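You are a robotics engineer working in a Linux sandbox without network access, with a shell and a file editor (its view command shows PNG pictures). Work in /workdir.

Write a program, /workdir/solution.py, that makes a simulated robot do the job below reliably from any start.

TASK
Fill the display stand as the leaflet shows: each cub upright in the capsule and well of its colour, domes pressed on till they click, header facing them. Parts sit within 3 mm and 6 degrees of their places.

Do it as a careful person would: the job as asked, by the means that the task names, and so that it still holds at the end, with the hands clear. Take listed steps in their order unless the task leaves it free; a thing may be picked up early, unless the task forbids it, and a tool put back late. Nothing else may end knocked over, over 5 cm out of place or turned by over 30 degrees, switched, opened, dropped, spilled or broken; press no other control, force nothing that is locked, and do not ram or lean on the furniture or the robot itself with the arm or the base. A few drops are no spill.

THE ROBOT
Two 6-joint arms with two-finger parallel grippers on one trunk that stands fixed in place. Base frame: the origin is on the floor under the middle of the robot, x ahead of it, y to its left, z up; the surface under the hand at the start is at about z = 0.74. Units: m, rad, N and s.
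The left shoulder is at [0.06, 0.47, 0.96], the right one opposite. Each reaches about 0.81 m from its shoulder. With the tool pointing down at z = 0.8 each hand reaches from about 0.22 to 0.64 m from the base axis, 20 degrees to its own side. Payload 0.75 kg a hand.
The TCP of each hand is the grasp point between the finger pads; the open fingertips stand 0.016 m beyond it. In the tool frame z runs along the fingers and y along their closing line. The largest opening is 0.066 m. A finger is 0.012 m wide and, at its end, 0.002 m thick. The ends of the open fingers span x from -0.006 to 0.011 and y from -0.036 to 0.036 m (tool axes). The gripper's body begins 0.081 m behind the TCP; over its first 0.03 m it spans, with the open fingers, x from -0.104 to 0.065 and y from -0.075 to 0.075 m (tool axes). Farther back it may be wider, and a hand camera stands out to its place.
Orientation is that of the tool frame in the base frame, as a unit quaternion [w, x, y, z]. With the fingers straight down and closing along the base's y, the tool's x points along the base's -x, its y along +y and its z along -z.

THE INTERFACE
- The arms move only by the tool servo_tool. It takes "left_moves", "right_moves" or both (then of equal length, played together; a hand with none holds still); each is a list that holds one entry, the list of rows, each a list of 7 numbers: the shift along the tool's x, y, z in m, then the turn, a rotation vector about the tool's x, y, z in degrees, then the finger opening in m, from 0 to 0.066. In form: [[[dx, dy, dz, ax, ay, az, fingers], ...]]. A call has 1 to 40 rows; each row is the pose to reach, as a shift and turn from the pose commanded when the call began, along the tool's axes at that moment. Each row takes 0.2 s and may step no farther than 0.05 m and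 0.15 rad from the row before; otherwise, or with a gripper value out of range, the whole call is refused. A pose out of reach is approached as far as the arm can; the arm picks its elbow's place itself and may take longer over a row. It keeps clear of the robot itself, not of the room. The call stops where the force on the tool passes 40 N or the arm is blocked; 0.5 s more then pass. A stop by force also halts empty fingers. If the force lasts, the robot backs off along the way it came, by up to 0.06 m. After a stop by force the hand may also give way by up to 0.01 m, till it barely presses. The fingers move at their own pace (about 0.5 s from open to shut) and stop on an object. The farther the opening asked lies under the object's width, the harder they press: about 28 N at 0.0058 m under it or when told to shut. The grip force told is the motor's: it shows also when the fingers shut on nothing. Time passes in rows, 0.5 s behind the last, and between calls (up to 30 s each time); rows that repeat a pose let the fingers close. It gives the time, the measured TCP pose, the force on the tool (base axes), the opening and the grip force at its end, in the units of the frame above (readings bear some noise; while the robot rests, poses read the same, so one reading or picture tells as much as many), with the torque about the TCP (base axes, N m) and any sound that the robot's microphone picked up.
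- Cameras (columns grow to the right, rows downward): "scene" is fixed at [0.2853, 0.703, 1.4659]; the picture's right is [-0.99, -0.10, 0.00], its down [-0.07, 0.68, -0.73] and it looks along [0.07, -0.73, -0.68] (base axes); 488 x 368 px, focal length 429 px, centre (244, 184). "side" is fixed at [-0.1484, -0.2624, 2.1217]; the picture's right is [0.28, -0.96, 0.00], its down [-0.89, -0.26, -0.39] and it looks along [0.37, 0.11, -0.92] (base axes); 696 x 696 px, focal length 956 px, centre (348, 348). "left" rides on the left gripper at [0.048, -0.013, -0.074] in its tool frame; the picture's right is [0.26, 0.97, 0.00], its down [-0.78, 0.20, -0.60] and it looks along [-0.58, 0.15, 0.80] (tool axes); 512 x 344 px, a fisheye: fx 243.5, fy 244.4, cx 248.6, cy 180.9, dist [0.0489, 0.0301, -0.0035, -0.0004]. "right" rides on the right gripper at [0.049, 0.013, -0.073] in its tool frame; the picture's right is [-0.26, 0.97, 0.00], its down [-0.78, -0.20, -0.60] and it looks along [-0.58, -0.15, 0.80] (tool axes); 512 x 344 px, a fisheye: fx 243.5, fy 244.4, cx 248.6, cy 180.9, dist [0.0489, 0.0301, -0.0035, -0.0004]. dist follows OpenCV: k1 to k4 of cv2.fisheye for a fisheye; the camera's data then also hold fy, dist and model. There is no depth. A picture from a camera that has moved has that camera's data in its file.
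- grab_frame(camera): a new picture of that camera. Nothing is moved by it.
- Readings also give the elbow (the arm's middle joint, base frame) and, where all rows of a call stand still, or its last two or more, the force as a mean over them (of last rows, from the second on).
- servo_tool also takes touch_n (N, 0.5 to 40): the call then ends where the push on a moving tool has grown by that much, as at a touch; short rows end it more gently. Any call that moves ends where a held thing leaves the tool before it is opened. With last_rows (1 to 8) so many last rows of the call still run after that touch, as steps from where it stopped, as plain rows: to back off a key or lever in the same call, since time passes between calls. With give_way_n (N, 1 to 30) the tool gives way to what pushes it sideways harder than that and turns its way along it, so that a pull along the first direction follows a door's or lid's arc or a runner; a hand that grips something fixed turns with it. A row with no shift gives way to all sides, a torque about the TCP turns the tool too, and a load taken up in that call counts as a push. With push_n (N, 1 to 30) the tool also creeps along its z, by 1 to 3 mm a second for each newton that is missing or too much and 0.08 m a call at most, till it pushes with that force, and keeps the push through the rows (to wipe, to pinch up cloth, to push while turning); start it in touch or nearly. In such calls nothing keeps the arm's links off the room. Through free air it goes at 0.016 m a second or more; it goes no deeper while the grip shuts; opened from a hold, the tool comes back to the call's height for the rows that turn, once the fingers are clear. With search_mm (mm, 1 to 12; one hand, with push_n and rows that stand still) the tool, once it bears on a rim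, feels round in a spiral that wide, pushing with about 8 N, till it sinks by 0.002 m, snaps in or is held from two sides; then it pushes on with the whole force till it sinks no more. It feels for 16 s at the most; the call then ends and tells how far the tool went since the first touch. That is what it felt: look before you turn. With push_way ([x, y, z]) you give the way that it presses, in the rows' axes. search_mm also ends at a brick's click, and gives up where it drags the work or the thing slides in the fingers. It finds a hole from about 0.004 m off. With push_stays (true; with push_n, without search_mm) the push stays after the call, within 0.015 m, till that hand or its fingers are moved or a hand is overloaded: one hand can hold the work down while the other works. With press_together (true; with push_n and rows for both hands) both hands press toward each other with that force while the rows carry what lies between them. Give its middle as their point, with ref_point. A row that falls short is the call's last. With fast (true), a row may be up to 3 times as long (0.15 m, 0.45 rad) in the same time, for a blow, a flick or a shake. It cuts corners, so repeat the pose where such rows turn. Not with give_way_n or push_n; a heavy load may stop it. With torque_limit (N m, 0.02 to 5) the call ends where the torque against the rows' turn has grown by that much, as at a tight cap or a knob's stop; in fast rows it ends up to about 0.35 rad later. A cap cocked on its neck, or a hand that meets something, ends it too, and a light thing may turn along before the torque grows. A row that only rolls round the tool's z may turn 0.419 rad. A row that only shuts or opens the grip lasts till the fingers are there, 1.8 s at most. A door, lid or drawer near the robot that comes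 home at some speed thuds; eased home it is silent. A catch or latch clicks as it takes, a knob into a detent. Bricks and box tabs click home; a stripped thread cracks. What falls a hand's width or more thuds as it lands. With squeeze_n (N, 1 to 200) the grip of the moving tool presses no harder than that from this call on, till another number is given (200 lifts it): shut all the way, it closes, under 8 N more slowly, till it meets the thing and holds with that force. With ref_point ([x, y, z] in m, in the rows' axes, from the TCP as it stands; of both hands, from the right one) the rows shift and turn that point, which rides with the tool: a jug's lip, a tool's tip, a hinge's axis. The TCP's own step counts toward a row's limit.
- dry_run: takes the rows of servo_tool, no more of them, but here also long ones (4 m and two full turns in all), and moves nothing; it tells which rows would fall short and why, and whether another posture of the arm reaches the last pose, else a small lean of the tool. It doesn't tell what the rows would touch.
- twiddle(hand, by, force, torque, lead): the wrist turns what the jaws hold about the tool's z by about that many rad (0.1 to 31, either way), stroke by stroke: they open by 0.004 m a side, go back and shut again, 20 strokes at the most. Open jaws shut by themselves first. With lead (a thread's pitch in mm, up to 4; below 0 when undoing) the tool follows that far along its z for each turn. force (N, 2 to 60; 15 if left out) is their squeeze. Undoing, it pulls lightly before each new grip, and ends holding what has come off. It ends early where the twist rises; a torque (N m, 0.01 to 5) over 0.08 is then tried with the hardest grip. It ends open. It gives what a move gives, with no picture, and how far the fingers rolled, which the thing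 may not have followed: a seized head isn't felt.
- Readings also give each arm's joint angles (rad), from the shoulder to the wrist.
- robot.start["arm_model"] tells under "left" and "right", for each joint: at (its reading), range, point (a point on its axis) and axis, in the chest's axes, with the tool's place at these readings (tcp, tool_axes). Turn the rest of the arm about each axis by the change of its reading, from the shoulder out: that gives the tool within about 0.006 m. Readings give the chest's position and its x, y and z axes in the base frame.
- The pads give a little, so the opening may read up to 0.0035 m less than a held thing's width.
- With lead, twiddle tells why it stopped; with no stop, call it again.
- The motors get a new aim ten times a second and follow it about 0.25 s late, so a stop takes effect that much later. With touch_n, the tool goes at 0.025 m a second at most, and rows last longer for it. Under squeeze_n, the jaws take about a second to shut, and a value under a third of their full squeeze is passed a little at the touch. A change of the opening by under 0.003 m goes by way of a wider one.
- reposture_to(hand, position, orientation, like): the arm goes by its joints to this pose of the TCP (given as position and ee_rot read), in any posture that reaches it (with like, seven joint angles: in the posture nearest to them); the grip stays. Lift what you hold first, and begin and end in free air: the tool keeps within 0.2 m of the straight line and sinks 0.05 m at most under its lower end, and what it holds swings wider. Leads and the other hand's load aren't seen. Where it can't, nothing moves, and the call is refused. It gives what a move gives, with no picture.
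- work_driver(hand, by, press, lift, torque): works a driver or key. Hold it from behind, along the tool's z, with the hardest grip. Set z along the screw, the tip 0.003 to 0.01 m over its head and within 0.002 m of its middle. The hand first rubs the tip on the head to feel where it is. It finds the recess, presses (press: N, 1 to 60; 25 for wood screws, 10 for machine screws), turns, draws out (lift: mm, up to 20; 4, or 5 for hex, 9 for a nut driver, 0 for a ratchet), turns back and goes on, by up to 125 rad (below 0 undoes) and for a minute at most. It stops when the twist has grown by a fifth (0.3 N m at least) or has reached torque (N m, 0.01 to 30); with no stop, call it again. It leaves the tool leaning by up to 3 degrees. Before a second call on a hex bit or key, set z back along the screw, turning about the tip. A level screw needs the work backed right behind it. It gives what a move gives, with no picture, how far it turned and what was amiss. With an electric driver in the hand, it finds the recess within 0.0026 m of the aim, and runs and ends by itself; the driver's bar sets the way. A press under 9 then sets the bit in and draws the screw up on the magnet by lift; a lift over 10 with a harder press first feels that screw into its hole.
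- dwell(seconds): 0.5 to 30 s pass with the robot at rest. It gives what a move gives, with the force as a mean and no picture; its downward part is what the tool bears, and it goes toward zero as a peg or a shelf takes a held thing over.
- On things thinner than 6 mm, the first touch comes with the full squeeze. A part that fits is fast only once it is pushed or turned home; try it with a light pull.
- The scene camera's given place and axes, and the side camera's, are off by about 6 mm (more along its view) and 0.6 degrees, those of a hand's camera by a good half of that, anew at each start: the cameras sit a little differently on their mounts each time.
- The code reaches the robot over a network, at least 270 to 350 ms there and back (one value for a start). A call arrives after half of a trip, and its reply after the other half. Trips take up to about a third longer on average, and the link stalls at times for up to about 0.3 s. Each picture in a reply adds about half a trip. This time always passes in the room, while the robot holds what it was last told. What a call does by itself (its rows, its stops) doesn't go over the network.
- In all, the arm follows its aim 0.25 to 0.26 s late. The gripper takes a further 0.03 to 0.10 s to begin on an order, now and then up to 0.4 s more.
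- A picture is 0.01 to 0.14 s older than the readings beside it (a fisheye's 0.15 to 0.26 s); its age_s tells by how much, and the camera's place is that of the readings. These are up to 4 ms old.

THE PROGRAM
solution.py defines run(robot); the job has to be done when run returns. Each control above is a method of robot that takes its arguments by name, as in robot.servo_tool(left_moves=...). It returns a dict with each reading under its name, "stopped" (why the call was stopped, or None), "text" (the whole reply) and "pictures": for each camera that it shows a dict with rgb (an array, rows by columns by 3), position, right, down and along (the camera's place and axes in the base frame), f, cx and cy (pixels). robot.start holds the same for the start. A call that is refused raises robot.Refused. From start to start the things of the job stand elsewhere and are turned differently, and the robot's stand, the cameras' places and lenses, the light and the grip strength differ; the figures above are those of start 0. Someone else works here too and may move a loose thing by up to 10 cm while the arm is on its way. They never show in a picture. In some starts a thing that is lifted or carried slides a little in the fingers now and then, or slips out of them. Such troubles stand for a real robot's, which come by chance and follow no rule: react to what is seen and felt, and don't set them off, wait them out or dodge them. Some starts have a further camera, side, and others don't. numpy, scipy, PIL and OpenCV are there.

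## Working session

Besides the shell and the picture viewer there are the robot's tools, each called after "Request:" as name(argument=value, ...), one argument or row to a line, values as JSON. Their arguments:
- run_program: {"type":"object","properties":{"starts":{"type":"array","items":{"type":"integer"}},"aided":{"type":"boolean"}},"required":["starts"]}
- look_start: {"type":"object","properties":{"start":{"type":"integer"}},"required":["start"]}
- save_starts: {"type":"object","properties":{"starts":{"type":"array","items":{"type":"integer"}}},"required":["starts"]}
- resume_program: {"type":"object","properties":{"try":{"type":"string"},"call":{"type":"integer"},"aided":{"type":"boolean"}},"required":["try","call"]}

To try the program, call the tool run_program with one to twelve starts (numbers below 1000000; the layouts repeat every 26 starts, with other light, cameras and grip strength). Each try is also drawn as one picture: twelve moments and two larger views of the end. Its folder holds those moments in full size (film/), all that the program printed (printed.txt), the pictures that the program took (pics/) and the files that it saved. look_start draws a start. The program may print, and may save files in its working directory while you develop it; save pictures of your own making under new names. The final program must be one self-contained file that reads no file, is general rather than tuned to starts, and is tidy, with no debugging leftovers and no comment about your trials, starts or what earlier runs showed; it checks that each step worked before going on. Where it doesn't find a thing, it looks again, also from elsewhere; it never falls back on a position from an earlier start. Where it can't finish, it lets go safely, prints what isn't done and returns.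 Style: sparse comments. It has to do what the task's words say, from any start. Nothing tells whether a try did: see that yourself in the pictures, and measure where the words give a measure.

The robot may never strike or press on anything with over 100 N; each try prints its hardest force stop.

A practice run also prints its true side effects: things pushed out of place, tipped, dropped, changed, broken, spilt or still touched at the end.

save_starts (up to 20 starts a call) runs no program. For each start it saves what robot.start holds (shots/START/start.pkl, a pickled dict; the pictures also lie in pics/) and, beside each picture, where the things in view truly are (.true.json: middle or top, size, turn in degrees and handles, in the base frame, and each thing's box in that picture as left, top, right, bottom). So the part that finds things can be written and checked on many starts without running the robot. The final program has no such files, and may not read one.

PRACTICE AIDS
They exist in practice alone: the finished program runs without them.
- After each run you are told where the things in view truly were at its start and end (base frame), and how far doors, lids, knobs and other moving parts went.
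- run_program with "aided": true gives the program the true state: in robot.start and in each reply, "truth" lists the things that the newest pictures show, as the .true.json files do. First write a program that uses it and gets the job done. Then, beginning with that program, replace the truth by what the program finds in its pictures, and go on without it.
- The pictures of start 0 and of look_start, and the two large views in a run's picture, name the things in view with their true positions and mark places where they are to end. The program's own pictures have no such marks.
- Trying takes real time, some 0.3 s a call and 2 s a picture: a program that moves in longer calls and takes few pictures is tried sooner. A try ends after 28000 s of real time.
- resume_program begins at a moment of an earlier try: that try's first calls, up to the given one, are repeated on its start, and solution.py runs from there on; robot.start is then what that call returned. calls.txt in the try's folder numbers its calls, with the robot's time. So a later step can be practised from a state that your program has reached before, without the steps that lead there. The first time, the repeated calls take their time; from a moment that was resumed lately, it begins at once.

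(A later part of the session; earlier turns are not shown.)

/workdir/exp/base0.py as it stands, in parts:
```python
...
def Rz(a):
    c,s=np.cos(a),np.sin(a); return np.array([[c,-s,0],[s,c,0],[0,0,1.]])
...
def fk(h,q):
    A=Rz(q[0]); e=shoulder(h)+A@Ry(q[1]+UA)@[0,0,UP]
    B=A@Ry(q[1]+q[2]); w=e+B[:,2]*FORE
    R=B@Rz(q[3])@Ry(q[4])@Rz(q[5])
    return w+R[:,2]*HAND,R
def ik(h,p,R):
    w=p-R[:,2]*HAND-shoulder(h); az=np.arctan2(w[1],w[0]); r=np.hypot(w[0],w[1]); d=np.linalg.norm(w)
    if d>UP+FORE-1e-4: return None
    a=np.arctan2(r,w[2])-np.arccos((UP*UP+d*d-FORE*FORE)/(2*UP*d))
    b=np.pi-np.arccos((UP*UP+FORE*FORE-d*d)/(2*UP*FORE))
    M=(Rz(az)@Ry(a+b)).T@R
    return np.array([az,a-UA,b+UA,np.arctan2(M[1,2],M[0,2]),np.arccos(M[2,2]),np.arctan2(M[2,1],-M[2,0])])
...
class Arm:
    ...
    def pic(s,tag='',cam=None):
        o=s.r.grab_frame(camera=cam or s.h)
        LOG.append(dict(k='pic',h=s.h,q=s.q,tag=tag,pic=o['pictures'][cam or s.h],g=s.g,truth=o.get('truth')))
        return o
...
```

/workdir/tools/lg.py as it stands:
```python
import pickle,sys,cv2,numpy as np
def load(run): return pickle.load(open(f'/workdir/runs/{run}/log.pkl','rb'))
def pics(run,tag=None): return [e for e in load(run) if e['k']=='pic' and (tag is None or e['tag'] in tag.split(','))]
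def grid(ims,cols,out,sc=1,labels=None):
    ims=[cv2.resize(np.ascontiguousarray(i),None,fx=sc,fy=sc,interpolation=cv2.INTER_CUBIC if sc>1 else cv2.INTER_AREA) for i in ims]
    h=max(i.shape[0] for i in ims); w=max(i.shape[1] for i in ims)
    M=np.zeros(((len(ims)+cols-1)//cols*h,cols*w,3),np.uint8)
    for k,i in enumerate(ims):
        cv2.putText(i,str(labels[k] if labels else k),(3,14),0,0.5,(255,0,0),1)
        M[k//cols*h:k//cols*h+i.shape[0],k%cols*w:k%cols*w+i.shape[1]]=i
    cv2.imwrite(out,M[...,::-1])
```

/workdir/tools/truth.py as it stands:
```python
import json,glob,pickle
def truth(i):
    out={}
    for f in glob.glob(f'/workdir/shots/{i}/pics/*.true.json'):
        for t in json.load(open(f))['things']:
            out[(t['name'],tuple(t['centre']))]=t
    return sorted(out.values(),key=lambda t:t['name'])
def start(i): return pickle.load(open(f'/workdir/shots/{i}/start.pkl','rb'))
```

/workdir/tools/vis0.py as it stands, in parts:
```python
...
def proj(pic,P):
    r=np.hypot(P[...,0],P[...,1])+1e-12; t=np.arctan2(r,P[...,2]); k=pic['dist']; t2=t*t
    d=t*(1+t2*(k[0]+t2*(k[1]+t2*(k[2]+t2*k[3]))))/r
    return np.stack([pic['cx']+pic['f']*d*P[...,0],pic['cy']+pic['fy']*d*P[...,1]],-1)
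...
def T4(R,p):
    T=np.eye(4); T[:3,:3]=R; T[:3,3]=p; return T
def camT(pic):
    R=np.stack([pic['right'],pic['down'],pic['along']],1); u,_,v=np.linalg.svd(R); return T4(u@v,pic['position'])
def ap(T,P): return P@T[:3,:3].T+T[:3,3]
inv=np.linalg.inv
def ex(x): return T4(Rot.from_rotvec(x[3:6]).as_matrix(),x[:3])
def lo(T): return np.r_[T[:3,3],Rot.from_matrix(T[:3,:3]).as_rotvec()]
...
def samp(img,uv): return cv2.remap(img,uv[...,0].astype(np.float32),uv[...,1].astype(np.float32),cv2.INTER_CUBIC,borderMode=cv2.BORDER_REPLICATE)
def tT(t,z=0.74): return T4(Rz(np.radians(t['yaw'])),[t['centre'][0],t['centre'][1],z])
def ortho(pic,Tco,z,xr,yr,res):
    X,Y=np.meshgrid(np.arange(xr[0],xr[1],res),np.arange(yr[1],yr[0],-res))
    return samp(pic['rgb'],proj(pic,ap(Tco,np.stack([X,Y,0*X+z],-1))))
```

View /workdir/v/a.png

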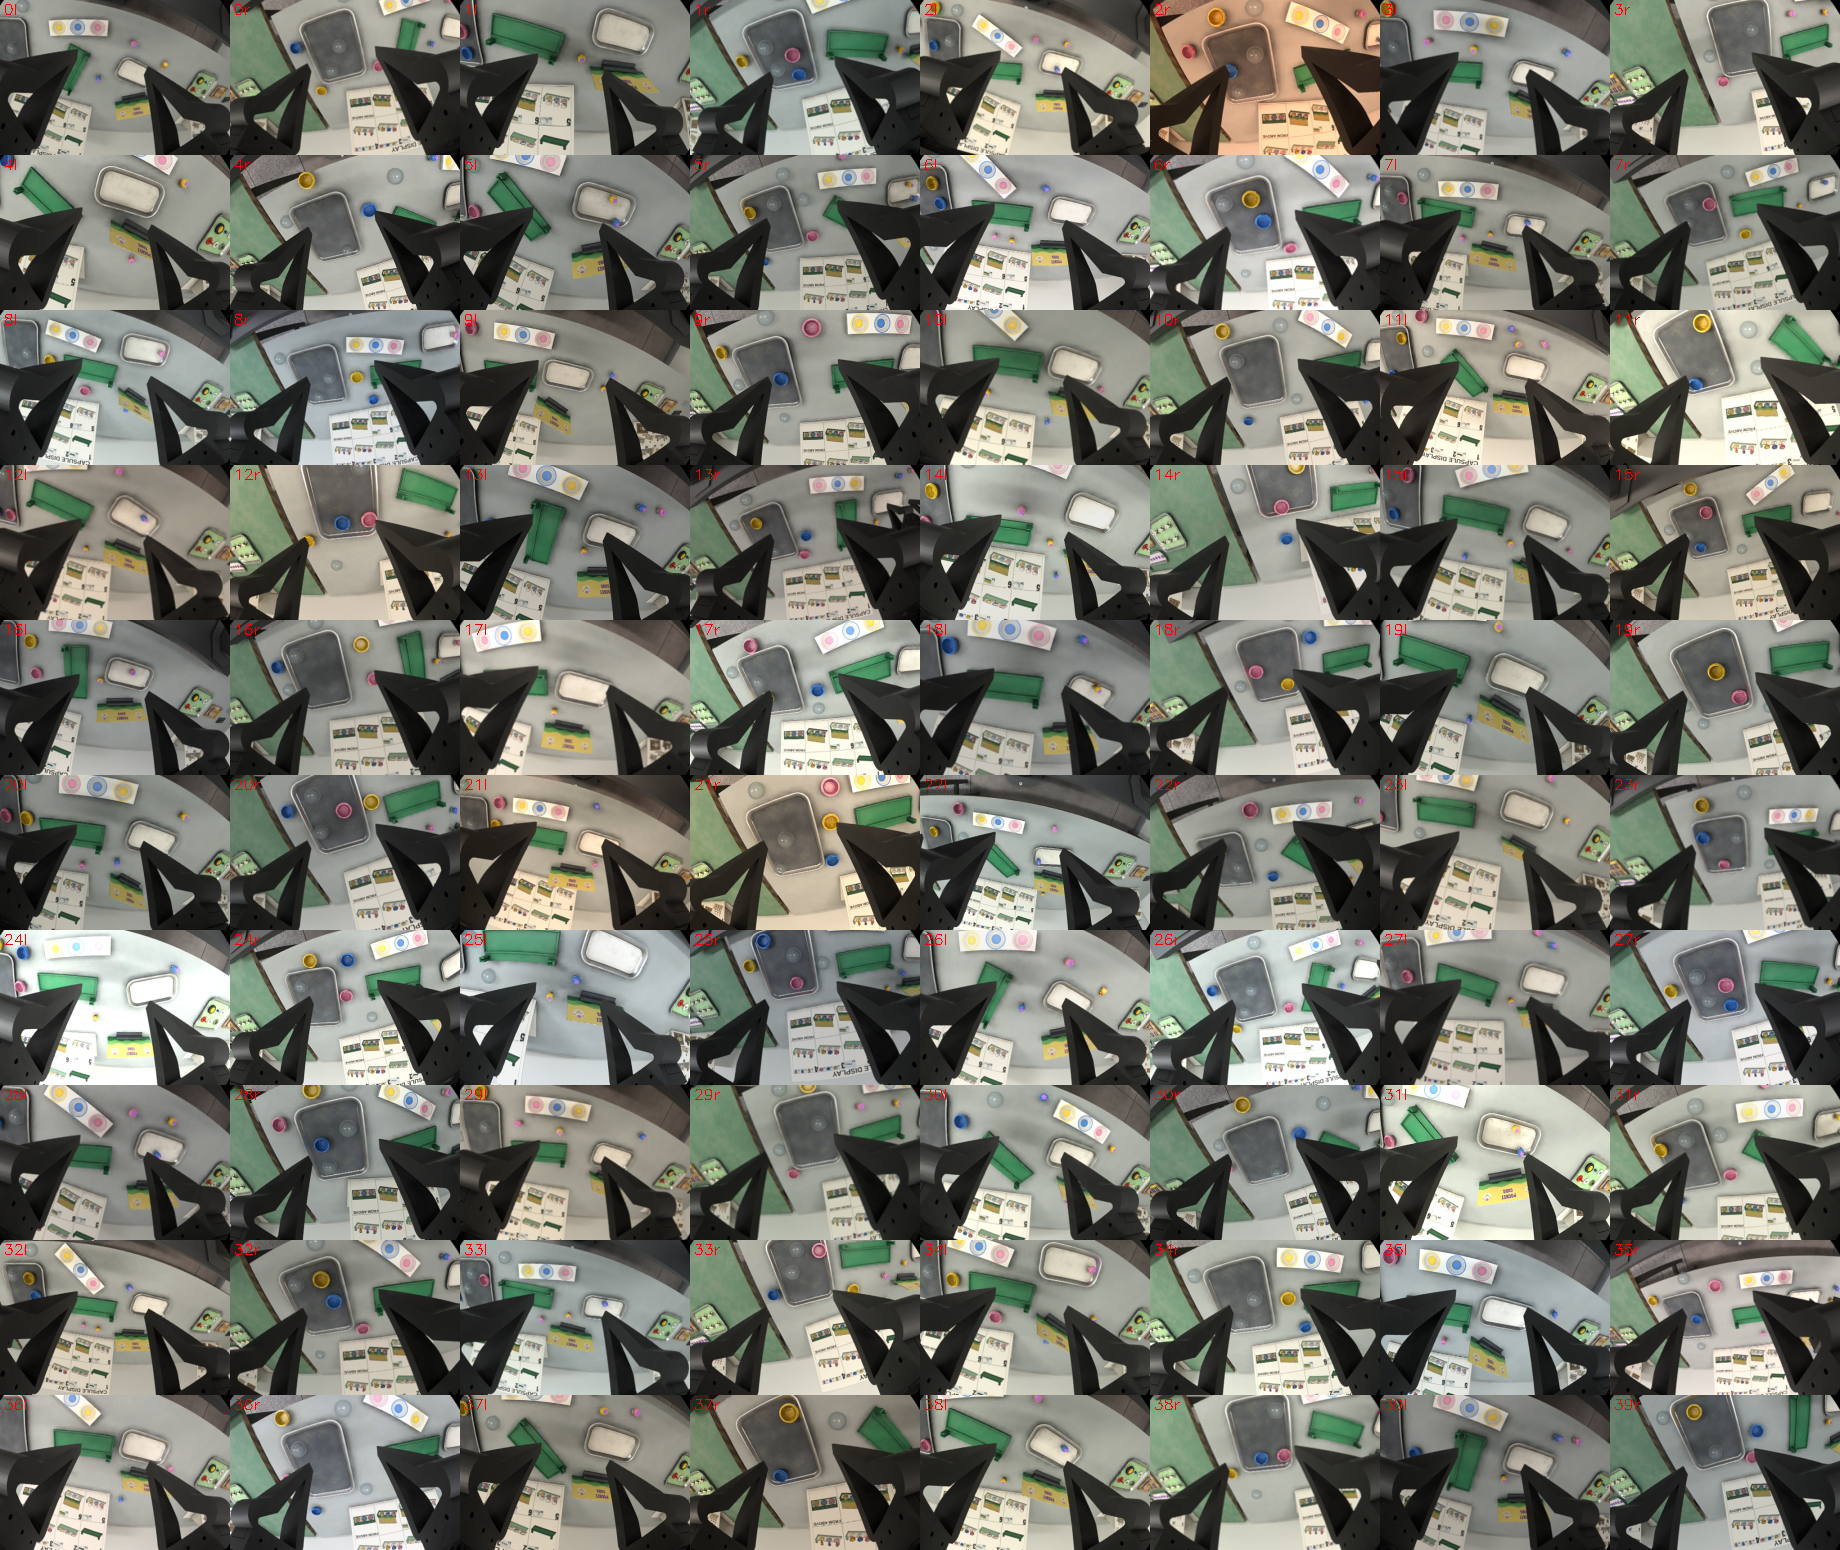

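View /workdir/v/b.png

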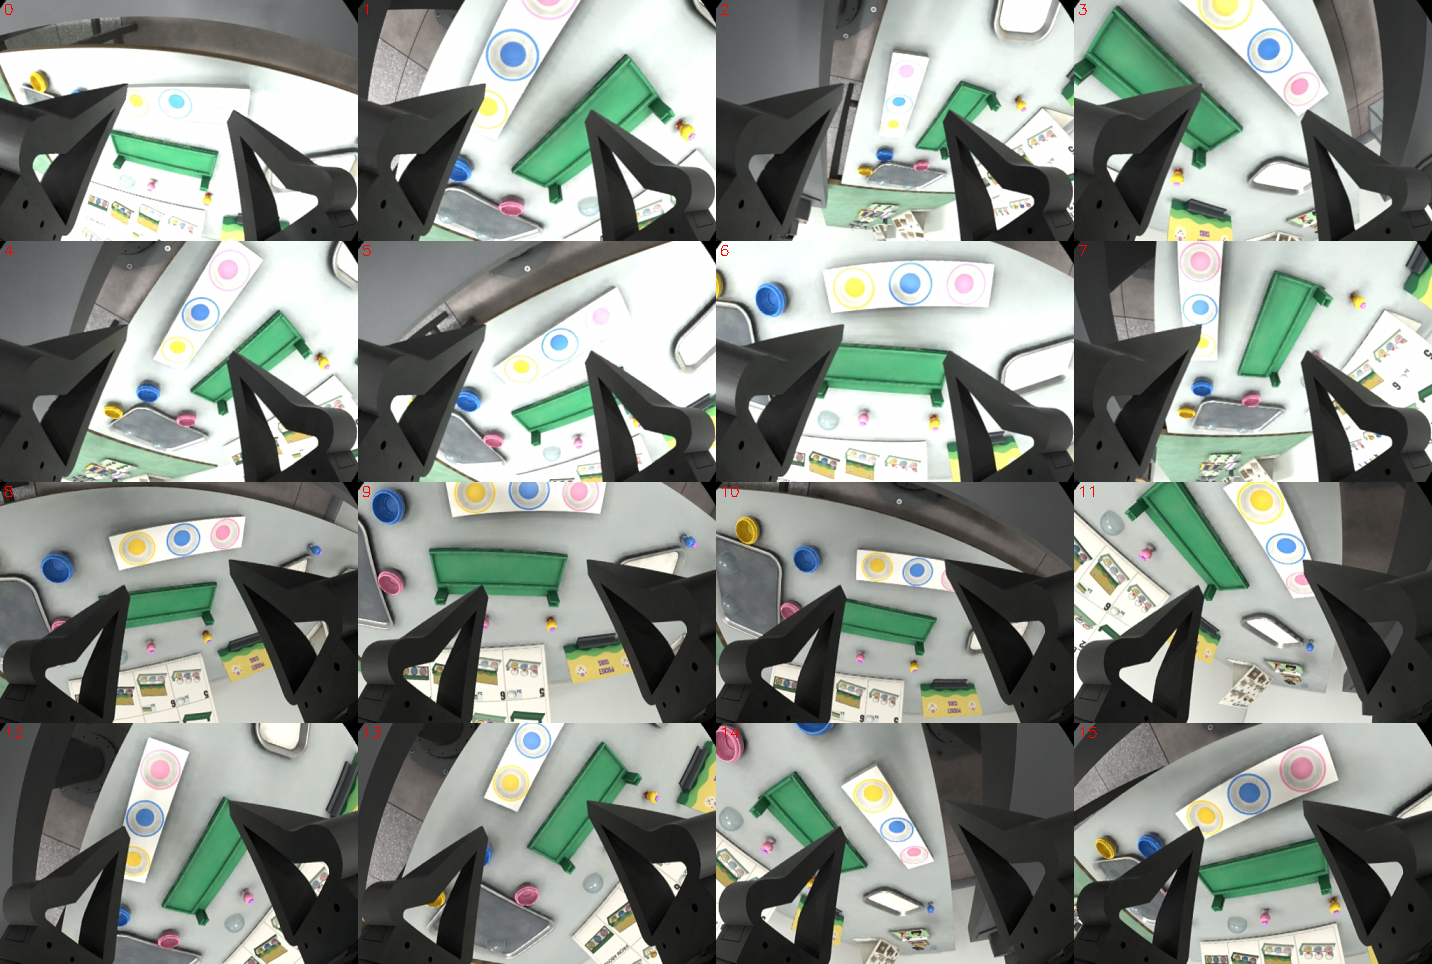

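```bash
cd /workdir; cat > tools/fit0.py <<'E'
from vis0 import *
def feats(rgb):
    f=rgb.astype(np.float32)+12; r,g,b=f[...,0],f[...,1],f[...,2]
    F={'blue':(b-r)/(b+r),'pink':(r-g)/(r+g),'yellow':(r-b)/(r+b),'green':(g-r)/(g+r),'lum':np.log(f.mean(-1))}
    return F
def fingermask(rgb):
    v=cv2.GaussianBlur(rgb.max(-1),(0,0),1.0); med=np.percentile(v,70)
    m=(v<0.42*med).astype(np.uint8)
    f=rgb.astype(np.float32)+12; sat=(f.max(-1)-f.min(-1))/f.max(-1)
    m&=(sat<0.35)
    n,l=cv2.connectedComponents(m); keep=set(l[-1,:])|set(l[230:,0])|set(l[230:,-1]); keep.discard(0)
    return cv2.dilate(np.isin(l,list(keep)).astype(np.uint8),np.ones((7,7),np.uint8))>0
COL=('pink','blue','yellow')
def insert_model(g):
    # g: pitch, ring r, disk r, disk z
    a=np.linspace(0,2*np.pi,48,endpoint=False); u=np.stack([np.cos(a),np.sin(a),0*a],1); E=[]
    for k,c in enumerate(COL):
        o=np.array([(k-1)*g[0],0,0.014])
        E.append((o+g[1]*u,u,c,'ridge'))
        E.append((o*[1,1,0]+[0,0,g[3]]+g[2]*u[::2],u[::2],c,'edge'))
    s=np.linspace(-1,1,40)[:,None]; t=np.linspace(-1,1,10)[:,None]
    for sg in(-1,1):
        E.append((s*[0.098,0,0]+[0,sg*0.027,0.014],np.tile([0,sg,0.],(40,1)),'lum','edge'))
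        E.append((t*[0,0.023,0]+[sg*0.102,0,0.014],np.tile([sg,0,0.],(10,1)),'lum','edge'))
    return E
def measure(pic,F,mask,T,E,w):
    out=[]; st=np.arange(-w-2,w+2.01,0.5)
    for P,N,c,kind in E:
        tan=np.cross([0,0,1.],N)
        uv=proj(pic,ap(T,P)); d=proj(pic,ap(T,P+1e-4*tan))-uv; n=np.stack([d[:,1],-d[:,0]],1); n/=np.linalg.norm(n,axis=1)[:,None]
        n*=np.sign(((proj(pic,ap(T,P+1e-4*N))-uv)*n).sum(1))[:,None]
        pts=uv[:,None]+n[:,None]*st[None,:,None]
        pr=samp(F[c],pts); bad=samp(mask.astype(np.float32),pts).max(1)>0.5
        bad|=(pts[...,0].min(1)<1)|(pts[...,0].max(1)>510)|(pts[...,1].min(1)<1)|(pts[...,1].max(1)>342)
        r=-ndi.gaussian_filter1d(pr,2.2,axis=1,order=1,mode='nearest') if kind=='edge' else -ndi.gaussian_filter1d(pr,3,axis=1,order=2,mode='nearest')*3
        k=r[:,4:-4].argmax(1)+4; i=np.arange(len(k)); a,b,cc=r[i,k-1],r[i,k],r[i,k+1]
        off=st[k]+0.5*np.clip(0.5*(a-cc)/(a-2*b+cc-1e-9),-1,1)
        ok=~bad&(b>0.003)&(b>=a)&(b>=cc)
        out.append((uv+n*off[:,None],n,ok))
    return out
def resid(pic,T,E,M):
    return np.concatenate([((proj(pic,ap(T,P))-m)*n).sum(1)[ok] for (P,_,_,_),(m,n,ok) in zip(E,M)])
def coarse(pic,F,mask,T):
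    X,Y=np.meshgrid(np.arange(-0.15,0.15,0.001),np.arange(-0.08,0.08,0.001))
    uv=proj(pic,ap(T,np.stack([X,Y,0*X+0.014],-1))); ok=(samp(mask.astype(np.float32),uv)<0.5)&(uv[...,0]>0)&(uv[...,0]<511)&(uv[...,1]>0)&(uv[...,1]<343)
    O={c:np.clip(-ndi.gaussian_laplace(samp(F[c],uv),1.5),-0.01,0.01)*ok for c in COL}
    best=None
    x,y=np.meshgrid(np.arange(-110,111)*0.001,np.arange(-40,41)*0.001)
    for a in np.radians(np.arange(-6,6.1,1.5)):
        s=sum(cv2.matchTemplate(O[c].astype(np.float32),np.exp(-(np.hypot(x-(k-1)*0.066*np.cos(a),y-(k-1)*0.066*np.sin(a))-0.0235)**2/2/0.0015**2).astype(np.float32),cv2.TM_CCORR) for k,c in enumerate(COL))
        _,v,_,l=cv2.minMaxLoc(s)
        if best is None or v>best[0]: best=(v,a,X[0,l[0]+110],Y[l[1]+40,0])
    return T@T4(Rz(best[1]),[best[2],best[3],0])
def fit(pic,T,g):
    F=feats(pic['rgb']); mask=fingermask(pic['rgb']); T=coarse(pic,F,mask,T); E=insert_model(g)
    for w in(6,5,3,2,2):
        M=measure(pic,F,mask,T,E,w)
        s=least_squares(lambda x:np.r_[resid(pic,T@ex(x),E,M),x[3:5]*5],np.zeros(6),loss='cauchy',f_scale=w/4,x_scale=[1,1,1,10,10,10]); T=T@ex(s.x)
    r=resid(pic,T,E,M)
    return T,M,r
if __name__=='__main__':
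    g=np.array([0.066,0.0238,0.0125,0.002]); res=[]
    for it in range(2):
        res=[]
        for run in ('005_start9','005_start2','005_start24'):
            P=pics(run,'cal'); t=[t for t in P[0]['truth'] if t['name']=='well insert'][0]
            for e in P:
                T,M,r=fit(e['pic'],inv(camT(e['pic']))@tT(t),g)
                res.append(dict(run=run,e=e,T=T,M=M,r=r,To=tT(t)))
        good=[x for x in res if (abs(x['r'])<0.6).sum()>170 and x['run']=='005_start9']
        def f(x):
            E=insert_model(x[:4]); return np.concatenate([resid(y['e']['pic'],y['T']@ex(x[4+6*i:10+6*i]),E,y['M']) for i,y in enumerate(good[:24])])
        s=least_squares(f,np.r_[g,np.zeros(6*len(good[:24]))],loss='cauchy',f_scale=0.4,x_scale='jac',max_nfev=15); g=s.x[:4]; print(len(good),g*1000,np.median(abs(s.fun)))
    print([( (abs(x['r'])<0.6).sum()) for x in res])
    pickle.dump(res,open('/workdir/v/cal.pkl','wb'))
E
time python3 tools/fit0.py | sed 's/np.int64//g'
```

```text
21 [67.852 24.337 12.482  5.991] 0.0867161494778175
44 [68.048 24.423 12.695  6.059] 0.08248573768020274
[(262), (197), (20), (172), (171), (177), (15), (24), (82), (23), (19), (24), (310), (158), (23), (315), (316), (316), (315), (309), (299), (198), (201), (193), (287), (271), (14), (233), (215), (224), (208), (17), (315), (315), (185), (198), (205), (183), (209), (14), (260), (314), (314), (316), (313), (263), (73), (18), (19), (21), (167), (311), (15), (204), (206), (202), (17), (27), (311), (219), (221), (216), (307), (270), (240), (287), (244), (262), (267), (274), (248), (247), (271), (313), (313), (308), (191), (311), (313), (274), (282), (278), (260), (195), (308), (265), (260), (263), (204), (313), (296), (256), (257), (249), (313), (310), (232), (296), (270), (274), (67), (76), (313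), (312), (34), (264), (257), (265), (308), (191), (79), (217), (210), (222), (296), (277), (171), (195), (203), (214), (27), (229), (276), (32), (27), (31), (309), (278), (128), (185), (215), (202), (193), (206), (305), (277), (165), (220), (229), (217), (256), (197), (239), (253), (295), (276), (234), (262), (203), (218), (229), (217), (315), (261), (234), (240), (236), (214), (249), (262), (316), (315), (245), (219), (200), (226), (211), (206), (224), (292), (289), (308), (240), (315), (314), (273), (264), (274), (303), (310), (194), (316), (312), (315), (305), (223), (243), (304), (300), (302), (247), (284)]
real	3m18.730s
user	3m22.037s
sys	0m1.288s
```

```bash
cd /workdir; sed -i 's/g=np.array(\[0.066,0.0238,0.0125,0.002\])/g=np.array([0.068,0.0244,0.0127,0.006])/; s/for it in range(2)/for it in range(1)/; s/(k-1)\*0.066/(k-1)*0.068/g; s/-0.0235)/-0.0244)/' tools/fit0.py; export OMP_NUM_THREADS=1 OPENBLAS_NUM_THREADS=1; time python3 tools/fit0.py | sed 's/np.int64//g' | cut -c1-600
cat > tools/kin0.py <<'E'
from vis0 import *
res=pickle.load(open('/workdir/v/cal.pkl','rb'))
def mount(h):
    Ms=[lo(inv(T4(*fk(h,x['e']['q'])[::-1]))@camT(x['e']['pic'])) for x in res if x['e']['h']==h]
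    return ex(np.mean(Ms,0)),np.std(Ms,0)
MT={}
for h in('left','right'):
    MT[h],sd=mount(h); print(h,MT[h].round(5).tolist(),sd*1000)
def tq(h,q):
    # lever arms of hand mass about joints
    p,R=fk(h,q); com=lambda q:(lambda p,R:p[2]-0.12*R[2,2])(*fk(h,q))
    return np.array([(com(q+1e-4*np.eye(6)[i])-com(q))/1e-4 for i in range(6)])
if __name__=='__main__':
  for run in ('005_start9','005_start2','005_start24'):
    for h in('left','right'):
        D=[x for x in res if x['run']==run and x['e']['h']==h and (abs(x['r'])<0.6).sum()>230]
        obs=[x['To']@inv(x['T']) for x in D]; Q=[x['e']['q'] for x in D]; G=[tq(h,q) for q in Q]
        raw=np.array([np.r_[(o@inv(MT[h]))[:3,3]-fk(h,q)[0],Rot.from_matrix((o@inv(MT[h]))[:3,:3]@fk(h,q)[1].T).as_rotvec()] for o,q in zip(obs,Q)])*[1e3,1e3,1e3,57.3,57.3,57.3]
        print(run,h,len(D),'raw mean',raw.mean(0),'sd',raw.std(0))
        for name,use in(('offs',0),('+grav',1)):
            def f(x):
                r=[]
                for o,q,g,d in zip(obs,Q,G,D):
                    p,R=fk(h,q+x[:6]-use*x[15:21]*g); Tc=T4(R,p)@MT[h]@ex(x[6:12]); To=d['To']@ex(np.r_[x[12:14],0,0,0,x[14]])
                    e=lo(inv(inv(Tc)@To)@d['T']); r.append(e*[1e3,1e3,1e3,57.3*3,57.3*3,57.3*3])
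                return np.r_[np.ravel(r),x[:6]/0.1,x[6:9]/0.003,x[9:12]/0.006,x[12:14]/0.0003,x[14]/0.005,x[15:21]/0.2]
            s=least_squares(f,np.zeros(21),x_scale=0.01,loss='soft_l1'); r=s.fun[:6*len(D)].reshape(-1,6)/[1,1,1,3,3,3]
            print('  ',name,'rms',r.std(0),'off',np.degrees(s.x[:6]),'cam',s.x[6:9]*1e3,np.degrees(s.x[9:12]),'k',np.degrees(s.x[16:20]) if use else '')
E
python3 tools/kin0.py
```

```text
61 [68.062 24.429 12.698  6.093] 0.08545950718159026
[(262), (196), (311), (177), (173), (181), (261), (279), (300), (285), (284), (14), (309), (170), (316), (315), (315), (316), (314), (308), (299), (198), (201), (193), (287), (270), (296), (233), (215), (224), (208), (314), (315), (314), (184), (198), (205), (183), (206), (294), (259), (314), (314), (315), (314), (263), (286), (312), (309), (309), (167), (311), (304), (204), (206), (202), (234), (295), (310), (219), (221), (216), (307), (269), (234), (275), (244), (246), (256), (263), (248), (246), (262), (310), (308), (306), (190), (309), (307), (265), (271), (268), (253), (195), (296), (265)
left [[0.25724, -0.77504, -0.57718, 0.04853], [0.96635, 0.20705, 0.15266, -0.01291], [0.00119, -0.59703, 0.80222, -0.07401], [0.0, 0.0, 0.0, 1.0]] [0.277 0.29  0.371 1.54  1.948 1.51 ]
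right [[-0.25665, -0.77583, -0.57639, 0.04865], [0.96651, -0.20595, -0.15314, 0.01283], [0.0001, -0.59638, 0.8027, -0.07397], [0.0, 0.0, 0.0, 1.0]] [0.379 0.3   0.334 1.709 1.986 1.517]
005_start9 left 20 raw mean [ 4.69   5.125 -1.585  2.635  0.752  0.673] sd [2.505 2.142 2.013 0.349 0.904 0.608]
   offs rms [0.745 1.023 1.051 0.263 0.163 0.086] off [ 0.115  0.476 -1.265  1.495  3.103 -2.48 ] cam [-1.071  0.862  3.722] [0.229 0.25  0.173] k 
   +grav rms [0.611 0.669 0.733 0.235 0.227 0.094] off [ 0.225  1.171 -1.586  1.408  3.223 -2.143] cam [-1.416 -0.08   4.352] [0.198 0.285 0.199] k [-1.41   0.295 -8.541 11.025]
005_start9 right 20 raw mean [ 4.292 -2.469 -1.189 -3.301 -1.644  3.694] sd [1.95  1.55  1.372 0.335 0.454 0.393]
   offs rms [0.454 0.567 0.825 0.144 0.122 0.078] off [ 0.46   1.078 -1.462 -2.715  2.505 -2.332] cam [-1.112  1.919  0.165] [-0.33   0.008  0.011] k 
   +grav rms [0.359 0.523 0.558 0.136 0.146 0.068] off [ 0.454  2.18  -1.931 -2.689  2.522 -2.338] cam [-1.237  2.221 -0.601] [-0.387  0.001  0.008] k [-1.971  1.152 -1.909 -1.059]
005_start2 left 29 raw mean [-0.349  3.916  7.193  0.002  1.363  2.081] sd [1.272 1.861 1.275 0.271 0.416 0.133]
   offs rms [0.403 0.387 0.555 0.352 0.136 0.089] off [ 0.338  0.316 -0.235 -0.706  0.315 -1.891] cam [ 0.076  3.742 -9.081] [0.015 0.096 0.061] k 
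   +grav rms [0.414 0.372 0.63  0.339 0.124 0.089] off [ 0.35   0.701 -0.259 -0.73   0.364 -1.861] cam [ 0.108  3.854 -9.338] [-0.006  0.094  0.059] k [-0.55  -0.319 -0.188  0.475]
005_start2 right 22 raw mean [ 3.909  1.05  -4.365  1.668  1.168  1.36 ] sd [2.006 4.978 1.611 0.751 0.802 0.706]
   offs rms [0.549 0.467 0.509 0.182 0.13  0.125] off [-0.91  -0.694  0.707  2.975 -0.58  -3.741] cam [-1.408  1.201 10.433] [-0.126  0.038  0.031] k 
   +grav rms [0.547 0.462 0.473 0.173 0.11  0.121] off [-0.922 -1.159  0.641  2.96  -0.578 -3.722] cam [-1.191  0.887 10.955] [-0.087  0.041  0.031] k [0.724 0.607 0.864 1.197]
005_start24 left 11 raw mean [-1.101  0.512  1.674 -0.076  1.369 -2.787] sd [2.487 2.281 0.98  0.356 0.734 0.174]
   offs rms [0.364 0.683 0.598 0.687 0.25  0.08 ] off [ 0.612 -0.137 -0.247 -1.342  0.749  3.881] cam [-2.309 -1.782 -0.731] [ 0.376 -0.097 -0.029] k 
   +grav rms [0.32  0.617 0.566 0.684 0.257 0.08 ] off [ 0.632  0.018  0.949 -1.352  0.818  3.87 ] cam [-2.315 -1.996 -0.754] [ 0.386 -0.111 -0.039] k [-0.249 -4.584 -2.532  0.053]
005_start24 right 24 raw mean [ 3.189 -5.432  2.187 -0.901  0.246  0.804] sd [2.073 0.807 0.863 0.319 0.356 0.142]
   offs rms [0.431 0.293 0.423 0.26  0.098 0.073] off [-0.431  0.519 -0.514  0.033  1.201 -0.543] cam [-2.091  1.686 -4.362] [-0.483  0.119  0.112] k 
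   +grav rms [0.398 0.286 0.359 0.253 0.109 0.072] off [-0.432  0.859 -0.648  0.044  1.223 -0.537] cam [-2.165  1.796 -4.655] [-0.512  0.122  0.115] k [-0.489  0.078  0.512  0.853]
real	1m23.878s
user	1m22.861s
sys	0m1.076s
```

```bash
cd /workdir
python3 -c "
import sys; sys.path.insert(0,'tools')
from vis0 import *
for run in ('005_start9','005_start2','005_start24'):
  for h in ('left','right'):
    G=[e for e in load(run) if e['k']=='go' and e['h']==h and e['qc'] is not None and e['qc0'] is not None]
    E=np.degrees([e['qc']-e['q'] for e in G]); D=np.degrees([e['qc']-e['qc0'] for e in G])
    print(run,h,' | '.join('%.2f(%.2f) %.2f(%.2f)'%(E[D[:,j]>2,j].mean(),E[D[:,j]>2,j].std(),E[D[:,j]<-2,j].mean(),E[D[:,j]<-2,j].std()) for j in range(6)))
np.set_printoptions(precision=2)
for e,d,g in zip(E,D,G): print(d,e,np.degrees(g['q']-g['q0']))
"
```

```text
005_start9 left 0.06(0.28) -0.18(0.14) | 0.26(0.18) -0.92(0.30) | 0.48(0.23) -0.19(0.24) | 0.10(0.42) -0.19(0.29) | -0.28(0.27) -0.32(0.24) | 0.37(0.28) -0.26(0.26)
005_start9 right 0.23(0.15) -0.14(0.25) | 0.26(0.16) -0.83(0.34) | 0.34(0.23) -0.25(0.22) | 0.52(0.27) 0.37(0.21) | -0.14(0.20) -0.18(0.26) | 0.08(0.19) -0.38(0.36)
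005_start2 left 0.02(0.41) -0.26(0.14) | 0.36(0.19) -0.85(0.41) | 0.24(0.45) -0.36(0.33) | 0.20(0.10) 0.23(0.38) | 0.03(0.23) -0.31(0.18) | 0.14(0.52) -0.42(0.40)
005_start2 right 0.09(0.14) -0.22(0.13) | -0.01(0.45) -0.87(0.35) | 0.82(0.74) 0.22(0.95) | 0.53(0.21) 0.41(0.29) | -0.44(0.53) -0.37(0.47) | 0.25(0.22) -0.47(0.32)
005_start24 left 0.19(0.23) -0.32(0.12) | 0.22(0.16) -0.76(0.37) | 0.39(0.26) -0.17(0.25) | -0.14(0.20) -0.39(0.31) | -0.11(0.22) -0.23(0.24) | 0.44(0.27) -0.30(0.33)
005_start24 right 0.26(0.09) -0.19(0.15) | 0.08(0.34) -0.94(0.45) | 0.68(0.38) -0.12(0.66) | 0.56(0.63) 0.16(0.14) | -0.27(0.46) -0.49(0.26) | 0.31(0.22) -0.56(0.45)
[-45.58 -29.4   40.61  -0.01 -12.27 -45.23] [-0.05 -0.26 -0.02 -0.57  0.2   0.18] [-45.61 -29.11  40.62   0.57 -12.55 -45.44]
[ 59.81  40.41 -29.18   1.06 -28.95  41.11] [ 0.35  0.16 -0.1  -0.03 -0.68  0.49] [ 59.42  39.99 -29.11   0.52 -28.07  40.79]
[  5.99   5.1   -4.78  -1.09   3.48 -29.27] [ 0.38  0.22 -0.35  0.26 -0.18 -0.42] [  5.96   5.04  -4.53  -1.38   2.98 -28.36]
[-10.26  -5.36   8.24  -3.91   1.77 -24.26] [-0.08 -1.13  0.79  0.08 -0.13 -0.26] [ -9.8   -4.01   7.1   -3.72   1.72 -24.41]
[  1.19  16.92 -33.82   2.09  14.61  45.24] [ 0.31 -0.07  0.14  0.28 -0.82  0.28] [  0.8   15.87 -33.17   1.89  15.3   44.69]
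[ 0.    0.42  1.21 -0.02 -1.62  0.06] [ 0.31 -0.18  1.24  0.26 -0.96  0.22] [ 0.    0.52  0.11  0.   -1.49  0.11]
[ 0.   -0.42 -1.21  0.02  1.62 -0.06] [ 0.19 -0.59  0.14  0.28 -0.71  0.17] [ 0.11  0.   -0.11  0.    1.38  0.  ]
[ -2.59 -23.43  41.14   9.   -17.11  -9.9 ] [-0.28 -0.7   0.49  0.57 -0.34 -0.79] [ -2.12 -23.32  40.79   8.71 -17.48  -8.94]
[  3.64  22.35 -35.42  -7.29  29.34   5.74] [ 0.26  0.45 -0.72  0.15  0.24  0.31] [  3.09  21.2  -34.21  -6.88  28.76   4.64]
[  4.24 -10.73   9.74   0.5   -5.85   2.21] [ 0.09 -1.12  0.71  0.26 -0.5   0.11] [ 4.41 -9.17  8.31  0.4  -5.1   2.41]
[ -1.37  -7.21  21.17  -8.91 -33.59 -49.93] [-0.31 -1.    0.57  0.34 -0.4  -0.71] [ -0.97  -7.33  21.31  -9.   -33.69 -49.1 ]
[ 0.    0.87  0.8  -0.29 -1.66  0.39] [-0.31 -0.12  0.51  0.39 -0.46 -0.33] [ 0.    0.    0.86 -0.34 -1.6   0.  ]
[ 0.   -0.87 -0.8   0.29  1.66 -0.39] [-0.31 -0.94 -0.41  0.57 -0.11 -0.71] [ 0.   -0.06  0.11  0.11  1.32  0.  ]
[  3.27   2.27   5.99 -17.95  -9.08  17.61] [ 0.27  0.25  0.77  0.1  -0.6   0.4 ] [  2.69   1.09   4.81 -17.48  -8.59  16.5 ]
[ -1.95  -2.14 -10.17  22.41  15.03  47.32] [-0.25 -0.97 -0.46  0.21 -0.07  0.45] [-1.43 -0.92 -8.94 22.29 14.5  47.27]
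[ -3.91   7.59   4.27  23.46 -13.62  41.53] [-0.38  0.2   0.65  0.99 -0.51 -0.25] [ -3.78   6.42   3.15  22.69 -13.18  42.23]
[  1.35  15.03 -38.49 -14.73  30.26  16.28] [ 0.28 -0.07 -0.02  0.13 -0.21  0.27] [  0.69  15.3  -37.82 -13.87  29.97  15.76]
[ 0.    0.51  1.04  0.06 -1.54 -0.14] [ 0.28 -0.08  1.02  0.19 -0.49  0.13] [ 0.    0.52  0.    0.   -1.26  0.  ]
[ 0.   -0.51 -1.04 -0.06  1.54  0.14] [ 0.28 -0.58 -0.02  0.13 -0.21  0.27] [0.   0.   0.   0.   1.26 0.  ]
[   2.62  -16.95   40.32   -6.49  -31.29 -125.32] [ 0.21 -1.09  0.89  0.46 -0.79 -0.78] [   2.69  -16.44   39.42   -6.82  -30.71 -124.27]
[-6.49 -8.77 -6.44 -3.3  29.13 -5.77] [-0.32 -0.69 -0.51  0.08 -0.2  -0.53] [-5.96 -9.17 -5.04 -2.92 28.53 -6.02]
[ -2.78   4.72  -0.53   9.14 -12.59 115.33] [ 0.11  0.25  0.62 -0.29 -0.46  0.61] [ -3.21   3.78  -1.66   9.51 -12.32 114.19]
[  10.55   19.78  -33.43   -4.16   31.74 -109.6 ] [ 0.28  0.04 -0.21  0.14 -0.12 -0.52] [  10.37   20.    -32.6    -4.58   31.4  -108.46]
[ 0.    0.45  1.13 -0.   -1.58  0.  ] [ 0.17 -0.03  1.03  0.13 -0.61 -0.52] [ 0.11  0.52 -0.11  0.   -1.09  0.  ]
[ 0.   -0.45 -1.13  0.    1.58 -0.  ] [ 0.17 -0.48  0.13  0.14 -0.35 -0.52] [ 0.    0.   -0.23  0.    1.32  0.  ]
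[ -6.72 -23.11  43.59   1.86 -35.73  -7.8 ] [-0.14 -0.9   0.52  0.4  -0.38 -0.41] [ -6.42 -22.69  43.2    1.6  -35.7   -7.91]
[ -2.01  14.03 -31.34   1.64  23.17 116.81] [-0.26  0.35 -0.62  0.14  0.22  0.43] [ -1.89  12.78 -30.19   1.89  22.57 115.97]
[  4.87   1.91  17.1  -13.6  -34.62 -49.33] [ 0.37  0.26  0.66 -0.05 -0.48 -0.2 ] [  4.24   2.01  15.81 -13.41 -33.92 -48.7 ]
[  2.15  24.75 -56.49   9.89  60.64  29.2 ] [ 0.17 -0.89  1.69  0.33 -1.26  0.35] [  2.35  25.9  -57.52   9.51  61.42  28.65]
[ 0.    0.11  1.7   0.   -1.81  0.01] [ 0.17 -0.89  2.36  0.33 -1.29  0.36] [ 0.    0.11  1.03  0.   -1.78  0.  ]
[ 0.   -0.11 -1.7  -0.    1.81 -0.01] [ 0.17 -1.    1.35  0.33 -1.09  0.35] [ 0.    0.   -0.69  0.    1.6   0.  ]
[ -5.22  -7.76   8.12   0.43  -5.11 -95.85] [-0.35 -2.06  1.68  0.35 -0.99 -0.5 ] [ -4.7   -6.7    7.79   0.4   -5.21 -95.  ]
[ -0.48 -45.29  80.85   9.67 -65.65  -8.33] [-0.43 -0.42  0.43  1.83 -0.41 -1.78] [ -0.4  -46.93  82.1    8.19 -66.23  -7.05]
[0. 0. 0. 0. 0. 0.] [-0.38 -0.42  0.31  1.26 -0.52 -0.8 ] [-0.06  0.    0.11  0.57  0.11 -0.97]
[0. 0. 0. 0. 0. 0.] [-0.38 -0.36  0.25  1.03 -0.52 -0.8 ] [ 0.   -0.06  0.06  0.23  0.    0.  ]
[0. 0. 0. 0. 0. 0.] [-0.26 -0.36  0.25  0.92 -0.12 -0.8 ] [-0.11  0.    0.    0.11 -0.4   0.  ]
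```

```bash
cd /workdir; export OMP_NUM_THREADS=1 OPENBLAS_NUM_THREADS=1; cat > tools/st0.py <<'E'
from kin0 import *
# quantisation check
D=[x for x in res if x['e']['h']=='right']
Q=np.array([ik('right',(camT(x['e']['pic'])@inv(MT['right']))[:3,3],(camT(x['e']['pic'])@inv(MT['right']))[:3,:3]) for x in D])
u=2*np.pi/4096
print('quant',np.abs(np.exp(2j*np.pi*Q/u).mean(0)))
out=[]
for run,h in (('005_start9','left'),('005_start9','right'),('005_start24','right'),('005_start2','left')):
    D=[x for x in res if x['run']==run and x['e']['h']==h and (abs(x['r'])<0.6).sum()>190]
    def cam(x,d): return T4(*fk(h,d['e']['q']+x[:6])[::-1])@MT[h]@ex(x[6:12])
    def f(x):
        r=[lo(inv(inv(cam(x,d))@d['To'])@d['T'])*[1e3,1e3,1e3,57.3*2,57.3*2,57.3*3] for d in D]
        return np.r_[np.ravel(r),x[:6]/0.1,x[6:9]/0.003,x[9:12]/0.006]
    s=least_squares(f,np.zeros(12),x_scale=0.01,loss='soft_l1')
    for d in D:
        t=[t for t in d['e']['truth'] if t['name']=='display stand']
        if t: out.append(dict(run=run,h=h,pic=d['e']['pic'],T=inv(cam(s.x,d))@tT(t[0])))
pickle.dump(out,open('/workdir/v/st.pkl','wb'))
sel=[]
for o in out:
    uv=proj(o['pic'],ap(o['T'],np.array([[x,y,0] for x in(-.11,0,.11) for y in(-.045,.045)])))
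    from fit0 import fingermask
    m=fingermask(o['pic']['rgb'])
    ok=[(0<u<511 and 0<v<343 and not m[int(v),int(u)]) for u,v in uv]
    sel.append((sum(ok),-np.linalg.norm(o['T'][:3,3])))
idx=sorted(range(len(out)),key=lambda i:sel[i])[::-1][:16]
ims=[]
for i in idx[::2]:
    o=out[i]; print(i,o['run'],inv(o['T'])[:3,3])
    ims.append((255*(ortho(o['pic'],o['T'],0.004,(-0.13,0.13),(-0.06,0.075),0.0003)/255.)**0.6).astype(np.uint8))
grid(ims,2,'/workdir/v/a.png',1,idx[::2])
E
python3 tools/st0.py
```

```text
left [[0.25724, -0.77504, -0.57718, 0.04853], [0.96635, 0.20705, 0.15266, -0.01291], [0.00119, -0.59703, 0.80222, -0.07401], [0.0, 0.0, 0.0, 1.0]] [0.277 0.29  0.371 1.54  1.948 1.51 ]
right [[-0.25665, -0.77583, -0.57639, 0.04865], [0.96651, -0.20595, -0.15314, 0.01283], [0.0001, -0.59638, 0.8027, -0.07397], [0.0, 0.0, 0.0, 1.0]] [0.379 0.3   0.334 1.709 1.986 1.517]
quant [0.144 0.093 0.113 0.136 0.044 0.099]
60 005_start24 [-0.003 -0.158  0.245]
59 005_start24 [ 0.    -0.159  0.251]
81 005_start24 [-0.012 -0.161  0.265]
46 005_start9 [-0.033 -0.181  0.255]
25 005_start9 [-0.167 -0.152  0.244]
40 005_start9 [ 0.121 -0.196  0.26 ]
42 005_start9 [ 0.121 -0.196  0.262]
82 005_start24 [ 0.02  -0.185  0.16 ]
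```

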